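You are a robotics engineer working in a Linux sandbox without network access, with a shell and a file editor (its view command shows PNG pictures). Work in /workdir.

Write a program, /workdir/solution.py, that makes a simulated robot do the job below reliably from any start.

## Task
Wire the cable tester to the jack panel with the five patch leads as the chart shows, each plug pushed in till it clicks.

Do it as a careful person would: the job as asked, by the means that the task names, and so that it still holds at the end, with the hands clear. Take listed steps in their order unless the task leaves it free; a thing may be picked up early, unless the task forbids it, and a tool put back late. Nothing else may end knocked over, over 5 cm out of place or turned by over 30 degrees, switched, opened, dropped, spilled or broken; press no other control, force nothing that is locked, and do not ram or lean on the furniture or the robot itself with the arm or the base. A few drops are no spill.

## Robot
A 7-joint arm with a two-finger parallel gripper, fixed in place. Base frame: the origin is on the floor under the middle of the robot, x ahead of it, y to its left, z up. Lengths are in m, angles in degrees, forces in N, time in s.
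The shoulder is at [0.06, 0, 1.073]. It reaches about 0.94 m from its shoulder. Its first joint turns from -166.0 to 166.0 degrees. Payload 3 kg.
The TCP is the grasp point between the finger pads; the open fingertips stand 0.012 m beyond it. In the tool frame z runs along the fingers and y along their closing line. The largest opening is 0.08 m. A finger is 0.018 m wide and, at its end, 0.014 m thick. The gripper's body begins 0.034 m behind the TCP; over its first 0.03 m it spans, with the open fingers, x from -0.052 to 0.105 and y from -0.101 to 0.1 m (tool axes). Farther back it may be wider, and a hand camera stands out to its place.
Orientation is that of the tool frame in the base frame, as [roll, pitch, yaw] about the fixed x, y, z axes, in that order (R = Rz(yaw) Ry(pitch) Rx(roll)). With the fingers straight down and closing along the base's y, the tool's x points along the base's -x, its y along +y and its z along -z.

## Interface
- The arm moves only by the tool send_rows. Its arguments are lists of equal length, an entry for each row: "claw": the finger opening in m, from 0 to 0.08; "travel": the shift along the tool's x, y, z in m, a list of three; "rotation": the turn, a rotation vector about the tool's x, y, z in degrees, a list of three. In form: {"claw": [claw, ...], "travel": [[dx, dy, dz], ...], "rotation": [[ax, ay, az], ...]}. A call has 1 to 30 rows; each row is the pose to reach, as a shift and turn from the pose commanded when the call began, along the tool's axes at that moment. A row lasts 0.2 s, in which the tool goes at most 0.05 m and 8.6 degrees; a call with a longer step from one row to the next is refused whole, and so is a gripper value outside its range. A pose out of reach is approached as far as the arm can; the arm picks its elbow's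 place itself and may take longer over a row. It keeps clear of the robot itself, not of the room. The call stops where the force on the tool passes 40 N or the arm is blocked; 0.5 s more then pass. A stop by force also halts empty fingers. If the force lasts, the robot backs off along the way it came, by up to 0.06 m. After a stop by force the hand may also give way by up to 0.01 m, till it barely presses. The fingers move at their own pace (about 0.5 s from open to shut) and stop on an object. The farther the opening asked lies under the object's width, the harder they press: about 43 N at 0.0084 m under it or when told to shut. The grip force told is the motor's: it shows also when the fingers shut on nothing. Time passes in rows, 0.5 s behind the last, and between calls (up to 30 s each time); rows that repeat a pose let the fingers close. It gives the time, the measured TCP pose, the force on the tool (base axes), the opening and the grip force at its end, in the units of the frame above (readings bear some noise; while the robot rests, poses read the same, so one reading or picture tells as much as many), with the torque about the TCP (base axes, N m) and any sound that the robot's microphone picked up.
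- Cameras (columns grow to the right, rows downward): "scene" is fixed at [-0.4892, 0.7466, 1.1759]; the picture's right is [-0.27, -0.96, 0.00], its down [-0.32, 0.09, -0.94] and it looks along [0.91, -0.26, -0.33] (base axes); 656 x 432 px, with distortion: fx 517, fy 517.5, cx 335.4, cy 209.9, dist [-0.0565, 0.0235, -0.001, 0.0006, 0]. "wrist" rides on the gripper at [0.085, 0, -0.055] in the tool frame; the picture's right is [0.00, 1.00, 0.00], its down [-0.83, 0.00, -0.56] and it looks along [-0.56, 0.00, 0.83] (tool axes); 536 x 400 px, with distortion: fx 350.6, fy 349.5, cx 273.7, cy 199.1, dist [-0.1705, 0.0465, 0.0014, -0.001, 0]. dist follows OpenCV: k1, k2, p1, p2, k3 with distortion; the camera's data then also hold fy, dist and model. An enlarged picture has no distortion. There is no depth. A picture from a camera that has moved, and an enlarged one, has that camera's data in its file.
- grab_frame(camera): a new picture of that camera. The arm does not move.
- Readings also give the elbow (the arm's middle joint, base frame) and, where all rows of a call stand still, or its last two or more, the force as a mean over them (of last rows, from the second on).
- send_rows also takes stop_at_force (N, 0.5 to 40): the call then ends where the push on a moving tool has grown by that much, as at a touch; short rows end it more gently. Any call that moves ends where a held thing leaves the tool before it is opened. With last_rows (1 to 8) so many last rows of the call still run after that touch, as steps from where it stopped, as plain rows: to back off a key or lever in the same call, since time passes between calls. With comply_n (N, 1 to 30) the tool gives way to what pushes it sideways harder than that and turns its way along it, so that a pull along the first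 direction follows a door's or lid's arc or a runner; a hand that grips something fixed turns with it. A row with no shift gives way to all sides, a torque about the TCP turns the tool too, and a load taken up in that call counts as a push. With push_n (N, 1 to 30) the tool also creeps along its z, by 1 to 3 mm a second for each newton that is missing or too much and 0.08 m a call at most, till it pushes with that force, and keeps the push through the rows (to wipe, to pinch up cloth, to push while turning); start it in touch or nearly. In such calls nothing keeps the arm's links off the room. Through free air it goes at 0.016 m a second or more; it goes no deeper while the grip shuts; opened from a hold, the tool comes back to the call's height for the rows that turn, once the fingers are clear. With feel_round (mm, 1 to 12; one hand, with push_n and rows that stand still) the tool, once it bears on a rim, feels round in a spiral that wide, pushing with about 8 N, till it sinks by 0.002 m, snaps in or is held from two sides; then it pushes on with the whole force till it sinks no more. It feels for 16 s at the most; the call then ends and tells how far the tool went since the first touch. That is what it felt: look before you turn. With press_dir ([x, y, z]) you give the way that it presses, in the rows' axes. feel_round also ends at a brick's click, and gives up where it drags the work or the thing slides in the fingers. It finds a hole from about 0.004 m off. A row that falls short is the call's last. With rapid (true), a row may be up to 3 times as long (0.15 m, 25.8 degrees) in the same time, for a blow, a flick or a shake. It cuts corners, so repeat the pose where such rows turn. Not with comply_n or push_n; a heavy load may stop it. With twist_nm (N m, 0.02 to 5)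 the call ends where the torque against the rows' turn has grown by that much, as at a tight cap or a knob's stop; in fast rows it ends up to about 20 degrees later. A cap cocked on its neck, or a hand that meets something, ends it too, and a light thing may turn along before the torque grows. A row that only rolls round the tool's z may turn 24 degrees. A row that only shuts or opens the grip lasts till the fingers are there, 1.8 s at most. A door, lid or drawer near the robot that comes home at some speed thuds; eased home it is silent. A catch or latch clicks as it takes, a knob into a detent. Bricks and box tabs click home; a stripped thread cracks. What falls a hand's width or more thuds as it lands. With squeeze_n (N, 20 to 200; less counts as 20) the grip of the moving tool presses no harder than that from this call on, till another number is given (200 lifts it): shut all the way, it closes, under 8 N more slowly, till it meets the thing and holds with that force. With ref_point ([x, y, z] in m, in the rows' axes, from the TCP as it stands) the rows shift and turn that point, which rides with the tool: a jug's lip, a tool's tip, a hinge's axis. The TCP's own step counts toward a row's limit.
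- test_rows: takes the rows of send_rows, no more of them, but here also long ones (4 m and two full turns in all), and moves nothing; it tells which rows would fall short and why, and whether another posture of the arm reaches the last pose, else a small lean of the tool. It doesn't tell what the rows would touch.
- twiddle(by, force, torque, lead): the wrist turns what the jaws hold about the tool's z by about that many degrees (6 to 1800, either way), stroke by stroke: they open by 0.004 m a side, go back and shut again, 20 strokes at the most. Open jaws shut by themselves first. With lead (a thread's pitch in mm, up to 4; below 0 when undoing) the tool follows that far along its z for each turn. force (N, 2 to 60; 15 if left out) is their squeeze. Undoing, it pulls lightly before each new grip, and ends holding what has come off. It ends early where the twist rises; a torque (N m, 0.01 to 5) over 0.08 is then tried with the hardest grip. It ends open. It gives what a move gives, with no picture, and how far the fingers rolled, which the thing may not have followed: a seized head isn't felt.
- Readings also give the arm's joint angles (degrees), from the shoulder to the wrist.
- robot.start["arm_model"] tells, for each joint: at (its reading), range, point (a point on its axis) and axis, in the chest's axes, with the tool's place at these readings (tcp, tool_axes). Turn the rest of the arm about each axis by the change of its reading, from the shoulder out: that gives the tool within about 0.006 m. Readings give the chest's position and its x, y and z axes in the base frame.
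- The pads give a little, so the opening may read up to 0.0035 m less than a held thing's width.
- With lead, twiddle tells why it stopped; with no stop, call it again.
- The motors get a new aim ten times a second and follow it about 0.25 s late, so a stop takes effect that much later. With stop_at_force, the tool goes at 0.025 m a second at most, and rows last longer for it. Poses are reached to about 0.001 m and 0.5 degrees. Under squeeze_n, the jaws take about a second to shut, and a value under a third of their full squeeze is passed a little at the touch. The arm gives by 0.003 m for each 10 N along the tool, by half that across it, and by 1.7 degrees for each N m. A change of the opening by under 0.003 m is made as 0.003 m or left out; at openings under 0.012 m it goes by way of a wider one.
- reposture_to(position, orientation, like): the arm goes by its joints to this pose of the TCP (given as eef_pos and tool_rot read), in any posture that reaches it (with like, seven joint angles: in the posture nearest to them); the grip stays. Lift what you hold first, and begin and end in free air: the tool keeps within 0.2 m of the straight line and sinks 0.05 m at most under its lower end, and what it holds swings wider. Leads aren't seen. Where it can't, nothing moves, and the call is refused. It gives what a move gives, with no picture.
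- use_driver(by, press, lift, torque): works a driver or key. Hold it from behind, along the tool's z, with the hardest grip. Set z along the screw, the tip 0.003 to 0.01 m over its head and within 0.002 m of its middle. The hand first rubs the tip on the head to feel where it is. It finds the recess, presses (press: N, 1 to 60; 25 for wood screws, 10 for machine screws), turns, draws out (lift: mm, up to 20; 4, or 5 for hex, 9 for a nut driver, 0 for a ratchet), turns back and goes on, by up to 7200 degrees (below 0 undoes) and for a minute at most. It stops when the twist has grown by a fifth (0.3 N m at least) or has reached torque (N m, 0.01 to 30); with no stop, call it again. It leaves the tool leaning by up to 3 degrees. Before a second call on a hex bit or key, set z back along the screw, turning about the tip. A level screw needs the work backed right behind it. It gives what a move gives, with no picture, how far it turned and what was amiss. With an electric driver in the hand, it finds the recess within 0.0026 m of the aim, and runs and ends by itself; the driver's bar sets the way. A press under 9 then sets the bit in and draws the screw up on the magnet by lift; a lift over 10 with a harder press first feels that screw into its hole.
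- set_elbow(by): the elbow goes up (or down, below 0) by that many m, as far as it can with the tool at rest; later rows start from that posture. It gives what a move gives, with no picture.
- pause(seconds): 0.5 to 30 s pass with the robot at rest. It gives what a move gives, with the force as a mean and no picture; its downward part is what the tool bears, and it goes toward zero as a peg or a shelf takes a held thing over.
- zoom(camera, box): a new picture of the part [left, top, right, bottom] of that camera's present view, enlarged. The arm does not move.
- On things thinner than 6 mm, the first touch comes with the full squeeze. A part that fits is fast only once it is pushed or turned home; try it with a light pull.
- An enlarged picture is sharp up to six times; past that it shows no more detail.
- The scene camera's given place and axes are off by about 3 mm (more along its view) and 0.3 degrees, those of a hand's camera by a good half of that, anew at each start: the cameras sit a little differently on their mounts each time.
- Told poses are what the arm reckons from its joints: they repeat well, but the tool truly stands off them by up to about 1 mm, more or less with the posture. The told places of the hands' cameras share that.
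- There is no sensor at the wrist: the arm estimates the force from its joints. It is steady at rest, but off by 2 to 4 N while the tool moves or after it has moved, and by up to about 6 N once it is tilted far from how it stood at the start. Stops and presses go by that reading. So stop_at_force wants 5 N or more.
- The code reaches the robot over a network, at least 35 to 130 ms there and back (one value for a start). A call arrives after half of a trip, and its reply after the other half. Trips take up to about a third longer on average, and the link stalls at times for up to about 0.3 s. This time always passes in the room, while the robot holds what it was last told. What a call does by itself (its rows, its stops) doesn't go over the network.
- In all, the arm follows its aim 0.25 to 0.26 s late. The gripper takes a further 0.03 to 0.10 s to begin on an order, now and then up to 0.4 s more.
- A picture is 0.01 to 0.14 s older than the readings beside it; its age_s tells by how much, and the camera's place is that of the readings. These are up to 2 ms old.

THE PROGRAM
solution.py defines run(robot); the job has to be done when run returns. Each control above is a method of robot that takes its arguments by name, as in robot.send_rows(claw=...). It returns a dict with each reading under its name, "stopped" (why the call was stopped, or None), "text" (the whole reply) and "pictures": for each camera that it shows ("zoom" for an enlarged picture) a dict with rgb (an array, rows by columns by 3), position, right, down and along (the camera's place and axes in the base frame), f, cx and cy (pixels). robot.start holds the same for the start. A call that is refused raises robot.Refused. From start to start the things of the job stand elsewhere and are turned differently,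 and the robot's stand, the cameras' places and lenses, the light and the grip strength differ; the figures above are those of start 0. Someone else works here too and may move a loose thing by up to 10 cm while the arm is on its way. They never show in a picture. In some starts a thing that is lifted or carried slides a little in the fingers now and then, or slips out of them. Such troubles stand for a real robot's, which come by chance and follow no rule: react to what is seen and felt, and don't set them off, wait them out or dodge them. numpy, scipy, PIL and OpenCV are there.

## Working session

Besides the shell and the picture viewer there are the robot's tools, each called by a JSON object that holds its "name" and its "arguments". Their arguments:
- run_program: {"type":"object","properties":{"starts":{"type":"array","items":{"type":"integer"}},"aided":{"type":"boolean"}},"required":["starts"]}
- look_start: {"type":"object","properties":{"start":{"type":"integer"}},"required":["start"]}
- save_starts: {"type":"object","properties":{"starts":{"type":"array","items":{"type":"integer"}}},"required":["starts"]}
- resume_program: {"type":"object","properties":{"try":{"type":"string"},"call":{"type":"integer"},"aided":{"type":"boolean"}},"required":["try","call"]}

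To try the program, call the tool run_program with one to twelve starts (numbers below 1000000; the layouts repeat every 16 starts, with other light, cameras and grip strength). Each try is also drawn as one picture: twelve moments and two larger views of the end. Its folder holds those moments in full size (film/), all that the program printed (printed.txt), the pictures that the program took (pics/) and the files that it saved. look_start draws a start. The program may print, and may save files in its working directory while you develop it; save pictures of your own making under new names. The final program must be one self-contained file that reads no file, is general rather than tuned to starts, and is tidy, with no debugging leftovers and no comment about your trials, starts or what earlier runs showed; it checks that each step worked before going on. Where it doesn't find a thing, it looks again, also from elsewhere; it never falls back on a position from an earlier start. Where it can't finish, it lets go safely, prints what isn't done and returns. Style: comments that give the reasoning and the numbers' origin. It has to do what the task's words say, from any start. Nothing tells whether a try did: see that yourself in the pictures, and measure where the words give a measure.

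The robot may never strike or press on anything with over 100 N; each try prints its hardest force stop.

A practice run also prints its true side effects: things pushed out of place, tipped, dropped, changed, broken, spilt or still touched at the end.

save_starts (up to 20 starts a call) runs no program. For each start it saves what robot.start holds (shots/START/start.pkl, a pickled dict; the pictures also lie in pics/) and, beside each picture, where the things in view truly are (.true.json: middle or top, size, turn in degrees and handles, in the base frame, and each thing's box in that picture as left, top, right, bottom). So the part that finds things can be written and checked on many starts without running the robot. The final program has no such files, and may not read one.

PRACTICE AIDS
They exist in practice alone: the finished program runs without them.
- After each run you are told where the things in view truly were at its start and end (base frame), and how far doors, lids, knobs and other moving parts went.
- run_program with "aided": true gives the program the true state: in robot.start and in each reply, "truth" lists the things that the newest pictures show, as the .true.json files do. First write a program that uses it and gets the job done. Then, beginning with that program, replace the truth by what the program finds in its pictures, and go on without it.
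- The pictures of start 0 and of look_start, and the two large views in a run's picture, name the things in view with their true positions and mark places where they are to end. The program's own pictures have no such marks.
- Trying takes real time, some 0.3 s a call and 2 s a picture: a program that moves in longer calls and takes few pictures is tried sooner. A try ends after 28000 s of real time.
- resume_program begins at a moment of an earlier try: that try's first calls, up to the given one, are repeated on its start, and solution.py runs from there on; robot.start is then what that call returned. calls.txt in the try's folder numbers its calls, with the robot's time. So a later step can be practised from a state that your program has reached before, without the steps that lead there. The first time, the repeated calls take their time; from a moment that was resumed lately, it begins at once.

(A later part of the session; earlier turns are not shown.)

View /workdir/pics/t.png

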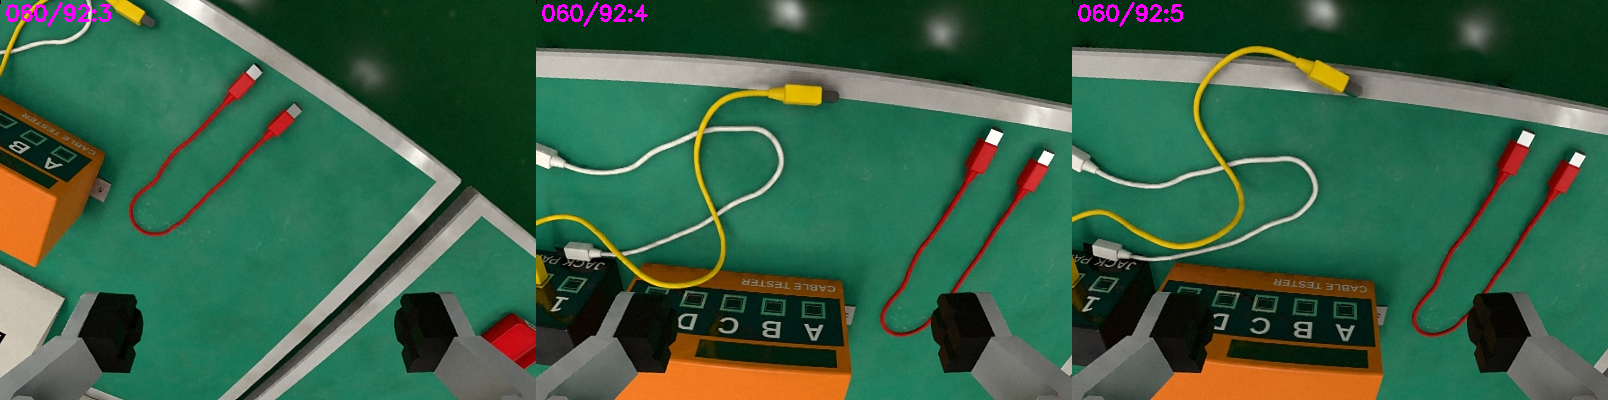

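```bash
cd /workdir; cat mk.sh; wc -l dev/p*.py
```

```text
#!/bin/sh
# ./mk.sh [extra dev files...] : solution.py = p1..p8 + extras
cd /workdir; cat dev/p[1-9]_*.py > dev/lib.py; cat dev/lib.py > solution.py
for f in "$@"; do cat dev/$f.py >> solution.py; done
python -m py_compile solution.py
  199 dev/p1_geom.py
  251 dev/p2_arm.py
  104 dev/p3_boxes.py
   79 dev/p4_plan.py
  234 dev/p5_see.py
  105 dev/p6_chart.py
  368 dev/p7_choose.py
  530 dev/p8_job.py
 1870 total
```

```bash
cd /workdir; cat dev/p8_job.py
```

```text
# ----------------------------------------------------------------- the job

BETWEEN_PLUGS = 0.024  # an opening with which the fingers fit between plugs in their jacks
PUSH_FORCE = 30   # N, the most that the arm keeps up by itself
# (pitch in degrees, spiral in mm) for each push. A plug that lay on a cord is
# held nose up or down and jams; each push straightens it by some 4 degrees.
PUSHES = ((0, 4), (0, 7), (4, 6), (-5, 6), (9, 6), (-11, 7))
PATIENCE = 4      # rounds for a lead's free end before the lead is laid anew
ROUNDS = 70       # ten plugs, and ample to spare for shifting and second tries


class NothingToTake(Trouble):
    """The pictures show no way to go on."""


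class Job:
    def __init__(self, robot):
        self.robot, self.arm = robot, Arm(robot)
        self.bench = None
        self.calibrated = False
        self.held = None  # the pinch in which a plug is held
        # What has been tried, so as to try otherwise: for each lead its layings,
        # and the rounds spent on its free end since the last of them.
        self.laid = collections.defaultdict(list)
        self.spent = collections.Counter()
        self.shifted = None  # the lead that has just been moved to where it can be taken

    # Finding the boxes and the chart.

    def look_from(self, pose):
        self.arm.claw = OPEN  # keeps the fingers at the picture's sides
        self.arm.travel(pose.pulled_in(0.33, 0.72))
        self.arm.unwind()
        self.calibrated = self.calibrated or self.arm.calibrate()
        return self.arm.look()

    def tester_views(self):
        """Pictures toward the tester: where the fixed camera shows it, else all round."""
        def glimpses():
            yield tester_glimpse(View(self.robot.start["pictures"]["scene"]))
            for bearing in (0, 45, 90, -45, -90):
                ground = SHOULDER * (1, 1, 0) + 0.55 * level(bearing) + BENCH_Z * UP
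                yield tester_glimpse(self.look_from(camera_pose(ground, bearing, 0.5)))

        for place in glimpses():
            for aside in (0, -20, 20) if place is not None else ():
                yield self.look_from(camera_pose(place, bearing_of(place) + aside, 0.38))

    def find_tester(self):
        tester = Box("tester", 5, 0.101, 0.10, 0.062)
        for view in self.tester_views():
            place = tester_glimpse(view)
            if place is not None and place_tester(tester, view, place) > 0.5:
                tester.search(view, grid(span(0.01, 0.002), span(0.012, 0.0015), [0.0]), span(5, 1), 1.0)
                if np.median(tester.fit(view)) > 0.4:
                    return tester
        raise Trouble("the tester was not found")

    def find_panel(self, tester):
        """The panel stands in line with the tester, on its right."""
        panel = Box("panel", 6, 0.113, 0.05, 0.049)
        for y, distance in ((-0.2, 0.36), (-0.3, 0.36), (-0.25, 0.42)):
            view = self.look_from(camera_pose(tester.point(y=y), tester.heading, distance))
            panel.origin, panel.heading = tester.point(y=-0.3), tester.heading
            panel.search(view, grid(span(0.03, 0.002), span(0.09, 0.0015), [0.0]), span(6, 2), 1.0)
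            # One jack astray, five bezels would still fit; so the worst one decides.
            if panel.fit(view).min() > 0.3:
                return panel
        raise Trouble("the jack panel was not found")

    def find_chart(self, tester):
        """The chart stands behind the boxes."""
        for y, height in itertools.product((-0.12, -0.04, -0.2), (0.11, 0.14)):
            chart = read_chart(self.look_from(
                camera_pose(tester.point(0.28, y, height), tester.heading, 0.42, 22)))
            if chart:
                return chart
        raise Trouble("the chart could not be read")

    def measure(self, box):
        """Fit the jacks from close by, as a plug has only a millimetre or two of play."""
        for aside in (0.0, 0.02, -0.02):
            pose = Pose(box.point(-0.085, aside, 0.085), box.heading, 15).unwound()
            self.arm.travel(pose.at_height(0.97))
            self.arm.move(pose)
            met = box.fit(self.arm.look())
            self.arm.move(pose.at_height(0.97))
            if np.median(met) > 0.7:
                return
        raise Trouble(f"the jacks of the {box.name} could not be made out")

    def get_bearings(self):
        tester = self.find_tester()
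        panel = self.find_panel(tester)
        chart = self.find_chart(tester)
        for box in (tester, panel):
            self.measure(box)
        self.bench = Bench(tester, panel, chart)

    # Looking for the leads.

    def sight_from(self, pose):
        view = self.look_from(pose)
        return self.bench.sight(view, self.arm.pose, self.arm.width)

    def overview(self, *places):
        """Sights of these places (x, y in the tester's axes), the nearest end first."""
        targets = sorted((self.bench.tester.point(x, y, -JACK_HEIGHT) for x, y in places), key=bearing_of)
        if bearing_of(self.arm.pose.position) > bearing_of(np.mean(targets, 0)):
            targets.reverse()
        return [self.sight_from(camera_pose(t, bearing_of(t), 0.42, -5)) for t in targets]

    def check_jacks(self, sights):
        """Strike off any plug that has been pulled out again; in doubt, a close look decides."""
        bench = self.bench
        for end in list(bench.seated):
            if not any(bench.shown_in(*end, sight, 0.15) for sight in sights):
                close = self.sight_from(camera_pose(bench.seat(*end), end[1].heading, 0.26, -8))
                if not bench.shown_in(*end, close, 0.4):
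                    del bench.seated[end]

    def survey(self):
        """Look over the whole bench; from further places too while a plug is missing."""
        bench = self.bench
        sights = self.overview((-0.05, 0.3), (-0.05, -0.11), (-0.05, -0.5))
        self.check_jacks(sights)
        bench.take_in(sights)
        for places in (((-0.12, -0.3), (-0.12, 0.1)), ((0.1, 0.3), (0.1, -0.56))):
            if len(bench.plugs) + len(bench.seated) < 2 * len(NAMES):
                bench.take_in(bench.sights + self.overview(*places))

    def look_down_at(self, point, heading):
        """A sight from just above a point, which also sharpens the plan; None if there is no room."""
        arm, bench = self.arm, self.bench
        outward = bearing_of(point)
        poses = [camera_pose(point, h, distance, tilt) for h, distance, tilt in
                 ((heading, 0.22, -8), (outward, 0.24, -5), (outward, 0.27, 12))]
        pose = next((p for p in poses if bench.hand_fits(p, OPEN, 0.015)), None)
        if pose is None:
            return None
        arm.travel(pose.at_height(max(pose.position[2], TRAVEL_Z)))
        arm.unwind()
        arm.move(pose)
        sight = bench.sight(arm.look(), arm.pose, arm.width)
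        bench.plan = Plan(bench.tester, bench.sights + [sight])
        return sight

    def look_closely(self, plug, heading):
        """The plug as it lies now; None if it is not there."""
        sight = self.look_down_at(plug.middle, heading)
        if sight is None:
            return plug
        seen = sight.plug_near(plug.colour, plug.middle)
        if seen and np.linalg.norm(seen.middle - plug.middle) < 0.012:
            seen.colour = plug.colour
            return seen
        # Lying against its partner, a plug has no clear outline; but it is still there.
        body = plug.middle + grid(span(0.009, 0.003), span(0.003, 0.003), [0.0]) @ plug.axes.T
        return plug if alike(sight.labels_at(body), plug.colour).mean() > 0.9 else None

    # Handling a plug.

    def holds(self, widths):
        return widths[0] < self.arm.width < widths[1]

    def take(self, pinch):
        """Come down from above, gently at the last, and close the fingers."""
        arm, pose, name = self.arm, pinch.pose, NAMES[pinch.plug.colour]
        over = [pose.shifted(height * UP) for height in (0.08, 0.06, 0.045, 0.032, 0.022)]
        self.bench.failed.append(pose)  # till it has worked
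        arm.claw = pinch.claw
        arm.rise(TRAVEL_Z)
        arm.travel(Pose(pose.position, pose.heading, pose.tilt).at_height(TRAVEL_Z).pulled_in(0.0, 0.75))
        arm.unwind()
        if not (arm.can_reach(over[0], over[-1], pose) and arm.move(*over)):
            raise Trouble(f"the {name} plug is out of reach")
        arm.settle(over[-1], 0.001)
        arm.move(pose, step=0.0025, stop_at_force=7)
        if pose.roll and arm.pose.near(pose, 0.007, 2.0):
            # The lower finger stands on the bench and rises as it closes; the hand follows down.
            arm.set_claw(HELD_AT_ALL[1])
            arm.move(pose, step=0.0025, stop_at_force=7)
        if not arm.pose.near(pose, 0.003, 2.0):
            raise Trouble(f"the fingers did not get down beside the {name} plug")
        arm.set_claw(0.0)
        if not self.holds(HELD_CORD if pinch.on_cord else HELD_AT_ALL):
            raise Trouble(f"the fingers missed the {name} plug")
        self.bench.failed.pop()
        self.held = pinch

    def take_flat(self, pinch):
        """Take a plug by its sides; where it stands on an edge, with the hand rolled."""
        self.take(pinch)
        for roll in (ROLL, -ROLL):
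            rolled = Pinch(pinch.plug, ROLLED_GRIP, pinch.skew, roll=roll)
            if not self.holds(HELD_FLAT) and self.bench.fits(rolled):
                self.let_go(rolled.claw)
                with contextlib.suppress(Trouble):  # the hand's low end may come down on a lead
                    self.take(rolled)
        if self.held is None:
            self.let_go(self.arm.width + 0.012)
            self.take(pinch)

    def check_hold(self, least_width):
        if self.arm.width < least_width:
            name, self.held = NAMES[self.held.plug.colour], None
            raise Trouble(f"the {name} plug slipped out of the fingers")

    def carry(self, *way):
        """Falling short of a way point does no harm; losing the plug or meeting something does."""
        arm, width = self.arm, self.arm.width
        while way and not (arm.move(*way, step=0.025, turn=6.0) or arm.reply["stopped"]):
            missed = min(way, key=lambda pose: np.linalg.norm(pose.position - arm.pose.position))
            way = way[way.index(missed) + 1:]
        self.check_hold(width / 2)
        if arm.reply["stopped"]:
            raise Trouble(f"the arm was stopped: {arm.reply['stopped']}")

    def let_go(self, claw):
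        """Open and draw back along the fingers, then rise."""
        arm = self.arm
        arm.set_claw(claw)
        self.held = None
        back = arm.pose.shifted(-0.03 * arm.axes[:, 2])
        arm.move(back, back.at_height(max(back.position[2], TRAVEL_Z)))
        arm.rise(TRAVEL_Z)

    def set_down(self, pose):
        self.carry(pose.shifted(0.02 * UP))
        self.arm.move(pose.shifted(0.002 * UP), step=0.004, stop_at_force=6)
        self.let_go(self.arm.width + 0.012)

    def take_for_wiring(self, plug):
        """True with the plug in the fingers, False if it has only been moved to a better place."""
        bench, planned = self.bench, self.bench.approach(plug)[0].pose
        seen = self.look_closely(plug, planned.heading)
        pinch, shift = bench.approach(seen) if seen else (None, None)
        if pinch is None:
            bench.failed.append(planned)
            raise Trouble(f"the {NAMES[plug.colour]} plug "
                          + ("cannot be gripped where it lies" if seen else "is not where it was"))
        if shift is None:
            self.take_flat(pinch)
            return True
        self.take(pinch)
        up, over, down = pinch.shift_way(shift)
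        self.carry(up, over)
        self.set_down(down)
        return False

    def haul(self, planned):
        """Draw a lead out by its cord; gently, as it may catch on the leads over it."""
        arm, colour = self.arm, planned.plug.colour
        self.look_down_at(planned.point, planned.pose.heading)
        pinch, shift = self.bench.hauling(colour)
        if pinch is None:
            self.bench.failed.append(planned.pose)
            raise Trouble(f"the {NAMES[colour]} cord cannot be gripped where it lies")
        self.take(pinch)
        up, over, down = pinch.shift_way(shift)
        if not arm.move(up, over, step=0.005, stop_at_force=10):
            self.bench.failed.append(pinch.pose)
        self.set_down(arm.pose.at_height(down.position[2]))

    def lay(self, laying):
        """Lift the lead till it hangs free, which untwists it, and lay it down."""
        arm, bench = self.arm, self.bench
        self.laid[self.held.plug.colour].append(laying)
        low = arm.pose.at_height(BENCH_Z + 0.07)
        upright = Pose(low.position, low.heading)
        self.carry(low, upright.at_height(BENCH_Z + 0.13),
                   upright.at_height(BENCH_Z + 0.21).pulled_in(0.34, 0.72),
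                   upright.at_height(BENCH_Z + HANG_HEIGHT + 0.01).pulled_in(0.36, 0.58))
        hanging, *down = [bench.holding(*place) for place in laying.way()]
        self.carry(*round_the_base(arm.pose, hanging))
        arm.unwind()
        arm.call(self.robot.pause, seconds=2)  # the swinging dies down
        self.carry(*down)

    def plug_in(self, box, side):
        """Push the held plug into its jack of this box till it clicks."""
        arm, bench, colour = self.arm, self.bench, self.held.plug.colour
        if not self.holds(HELD_FLAT):
            raise Trouble(f"the {NAMES[colour]} plug has turned in the fingers")
        ahead = level(box.heading)
        # 10 mm of air allow for a plug that has slid forward in the fingers.
        nose = bench.jack(colour, box) - 0.01 * ahead
        for pitch, spiral in PUSHES:
            middle = nose - NOSE_END * turned(box.heading, pitch)[:, 0]
            ready = self.held.grip.pose(middle, box.heading, pitch).unwound()
            self.carry(ready.shifted(-0.004 * ahead), ready)
            arm.settle(ready)
            if not arm.pose.near(ready, 0.02, 10):
                raise Trouble(f"the arm fell short of the {box.name}")
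            if not arm.pose.near(ready, 0.002, 1.5):
                continue  # near the base, the wrist cannot lean back at every pitch
            clicked = arm.push(ahead, PUSH_FORCE, spiral)
            if not clicked and (arm.pose.position - ready.position) @ ahead > 0.0295:
                # A plug is home after 23 mm. This one is held so near its nose that
                # the fingers have met the box; the jack holds it while they go back.
                arm.set_claw(BETWEEN_PLUGS)
                arm.move(arm.pose.shifted(-0.007 * ahead))
                arm.set_claw(0.0)
                self.check_hold(HELD_AT_ALL[0])
                clicked = arm.push(ahead, PUSH_FORCE, 1)
            if clicked:
                bench.seated[colour, box] = side
                self.let_go(BETWEEN_PLUGS)
                return
            self.carry(arm.pose.shifted(((ready.position - arm.pose.position) @ ahead - 0.004) * ahead))
        raise Trouble(f"the {NAMES[colour]} plug did not click into the {box.name}")

    def grip_in_jack(self, colour, box):
        arm = self.arm
        pinch = Pinch(Plug(colour, self.bench.seat(colour, box), box.heading), WIRING_GRIP, 0)
        back = pinch.pose.shifted(-0.03 * pinch.pose.axes[:, 2])
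        arm.claw = BETWEEN_PLUGS
        arm.travel(back.at_height(TRAVEL_Z))
        arm.unwind()
        if not (arm.move(back) and arm.move(pinch.pose, step=0.0025, stop_at_force=7)):
            raise Trouble(f"the fingers did not get down beside the {NAMES[colour]} plug")
        arm.set_claw(0.0)
        if not self.holds(HELD_AT_ALL):
            raise Trouble(f"the fingers missed the {NAMES[colour]} plug")
        return pinch

    def unplug(self, colour, box):
        """Take a plug out of its jack again."""
        arm = self.arm
        pinch, tugged = self.grip_in_jack(colour, box), arm.tugged
        arm.move(pinch.pose.shifted(-0.03 * level(box.heading)), step=0.004)
        arm.tugged = tugged  # this pop was meant
        self.held = pinch
        del self.bench.seated[colour, box]

    def press_home(self):
        """A tug may have drawn a plug out by less than the pictures show, so each is pushed again."""
        arm = self.arm
        arm.tugged = False
        ends = list(self.bench.seated)
        for colour, box in ends:
            with contextlib.suppress(Trouble):  # one that cannot be gripped does not hold up the rest
                gripped = self.grip_in_jack(colour, box).pose
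                clicked = arm.push(level(box.heading), PUSH_FORCE, 1)
                # On a plug that was far out, the fingers reach the box before it is home.
                if not (clicked or arm.pose.near(gripped, 0.004, 10)) and ends.count((colour, box)) < 3:
                    ends.append((colour, box))
            self.let_go(BETWEEN_PLUGS)

    # The order of the work.

    def cheapest(self, choices):
        """Of (cost, colour, laying, ...) the best; a laying that has been tried costs more."""
        def cost(choice):
            base, colour, laying = choice[:3]
            return base + sum(4 + (old.chord == laying.chord) for old in self.laid[colour]
                              if (old.box, old.side) == (laying.box, laying.side))

        return min(choices, key=cost, default=None)

    def park(self, sides):
        """Lay the held lead down beside the boxes. Let go before them, it would
        hang half over the bench's edge and might slide off."""
        bench, colour = self.bench, self.held.plug.colour
        choice = self.cheapest((cost, colour, laying) for side in sides
                               for cost, laying in bench.parkings(colour, side))
        if choice:
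            laying = choice[2]
            self.lay(laying)
            self.set_down(bench.holding(*laying.end, BODY[2], laying.heading))

    def begin_lead(self):
        bench = self.bench
        openings = [(cost - 12 * (plug.colour == self.shifted), plug.colour, laying, plug)
                    for cost, plug, laying in bench.openings()]
        # A lead that cannot be had is drawn out before further leads are wired over it.
        for colour in set(NAMES) - {opening[1] for opening in openings}:
            if not bench.ends_in(colour) and (not openings or any(map(bench.before_boxes, bench.loose(colour)))):
                pinch, _ = bench.hauling(colour)
                if pinch:
                    return self.haul(pinch)
        choice = self.cheapest(openings)
        if choice is None:
            self.bench.failed.clear()  # with nothing else left, those are worth another try
            raise NothingToTake("no lead is in sight that could be taken")
        _, colour, laying, plug = choice
        again = colour == self.shifted
        self.spent[colour], self.shifted = 0, None
        if self.take_for_wiring(plug):
            self.first_end(colour, laying)
        elif not again:
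            self.shifted = colour

    def first_end(self, colour, laying):
        if not self.holds(HELD_FLAT):
            self.park((-1, 1))
            raise Trouble(f"the {NAMES[colour]} plug lay on its side")
        try:
            self.lay(laying)
            self.plug_in(laying.box, laying.side)
        except Trouble as trouble:
            if self.held and not isinstance(trouble, Caught):
                self.park([laying.side])
            raise

    def second_end(self, colour, box, side):
        arm, bench = self.arm, self.bench
        start, end = bench.tester.local(arm.pose.position)[1], bench.jack_y(colour, box)
        # High enough to pass over the plugs that are in already.
        self.carry(arm.pose.at_height(BENCH_Z + 0.12), bench.holding(-0.06, (start + end) / 2, 0.13, 0),
                   bench.holding(-0.05, end, 0.11, 0))
        self.plug_in(box, side)

    def finish_lead(self, colour):
        """Wire the free end; if it is not to be had, take the other out and lay the lead anew."""
        bench = self.bench
        first, = bench.ends_in(colour)
        side = bench.seated[colour, first]
        self.spent[colour] += 1
        free = next((plug for plug in bench.loose(colour) if bench.approach(plug)[0]), None)
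        if free is None or self.spent[colour] > PATIENCE:
            # A lead with a twist in it may lie down better the other way.
            choice = self.cheapest((cost + 2 * (way != side), colour, laying) for way in (-1, 1)
                                   for cost, laying in bench.layings(colour, way))
            if choice is None:
                raise NothingToTake(f"there is no room to lay the {NAMES[colour]} lead")
            self.spent[colour] = 0
            self.unplug(colour, first)
            self.first_end(colour, choice[2])
        elif self.take_for_wiring(free):
            if not self.holds(HELD_FLAT):
                self.spent[colour] = PATIENCE
                self.let_go(self.held.claw)
                raise Trouble(f"the {NAMES[colour]} plug lies on its side")
            self.second_end(colour, bench.panel if first is bench.tester else bench.tester, -side)

    def put_down(self):
        """Put what is held at the nearest free place before the boxes."""
        bench, pinch, here = self.bench, self.held, self.arm.pose
        colour = pinch.plug.colour
        heading, room = here.heading - pinch.grip.facing, bench.room(colour)
        spots = [Plug(colour, bench.on_mat(place), heading)
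                 for place in grid([-0.08, -0.1, -0.12], np.arange(-0.6, 0.4, 0.02))]
        poses = {spot: Pose(pinch.grip.pose(spot.middle, heading).position, here.heading, pinch.pose.tilt)
                 for spot in spots}
        spot = min(spots, key=lambda s: (not bench.hand_fits(poses[s], pinch.claw),
                                         not bench.free_place(s, room),
                                         np.linalg.norm(s.middle - here.position)))
        self.carry(here.at_height(max(here.position[2], BENCH_Z + 0.11)), poses[spot].shifted(0.1 * UP))
        self.set_down(poses[spot])

    def unhook(self):
        """A cord can catch on the ledge over a pad. It slips off when it pulls from the
        side, so the open hand goes gently both ways along the boxes, fingertips first."""
        arm, tester = self.arm, self.bench.tester

        def gently(pose):
            with contextlib.suppress(Caught):
                return arm.move(pose, step=0.025, stop_at_force=8)

        self.held = None
        arm.set_claw(arm.width + 0.012)
        for _ in range(3):
            low = Pose(tester.point(-0.1, tester.local(arm.pose.position)[1], 0.08), tester.heading).unwound()
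            gently(arm.pose.at_height(low.position[2]))
            arm.claw = OPEN
            for side in (1, -1):
                rolled = Pose(low.position, low.heading, 0, 35 * side)
                gently(rolled)
                gently(rolled.shifted(0.25 * side * tester.axes[:, 1]).pulled_in(0.33, 0.72))
            gently(low)
            # No cord that is in its jacks reaches this high.
            if gently(low.at_height(BENCH_Z + 0.36)):
                return

    def clear_hand(self, trouble):
        """After a trouble, get the hand empty and up in free air."""
        caught = isinstance(trouble, Caught)
        try:
            if self.held:
                self.put_down()
        except Trouble as further:
            caught |= isinstance(further, Caught)
        if not caught:
            with contextlib.suppress(Caught):
                return self.let_go(max(self.arm.claw, self.arm.width + 0.012))
        self.unhook()

    def missing(self):
        return [(colour, box) for colour in NAMES for box in self.bench.boxes
                if (colour, box) not in self.bench.seated]

    def wire_all(self):
        idle = 0
        for _ in range(ROUNDS):
            try:
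                self.survey()
                begun = [colour for colour in NAMES if len(self.bench.ends_in(colour)) == 1]
                if begun:
                    self.finish_lead(begun[0])
                elif self.missing():
                    self.begin_lead()
                elif self.arm.tugged:
                    self.press_home()
                else:
                    return
                idle = 0
            except (Trouble, self.robot.Refused) as trouble:
                idle = idle + 1 if isinstance(trouble, NothingToTake) else 0
                if idle == 3:
                    print(f"Giving up, as {trouble}.")
                    return
                print(f"Trying again, as {trouble}.")
                self.clear_hand(trouble)


def run(robot):
    job = Job(robot)
    try:
        job.get_bearings()
    except Trouble as trouble:
        print(f"Nothing is wired, as {trouble}.")
        return
    job.wire_all()
    for colour, box in job.missing():
        print(f"Not done: the {NAMES[colour]} lead is not in the {box.name}.")
    if not job.missing():
        print("All five leads are wired as the chart shows.")
```

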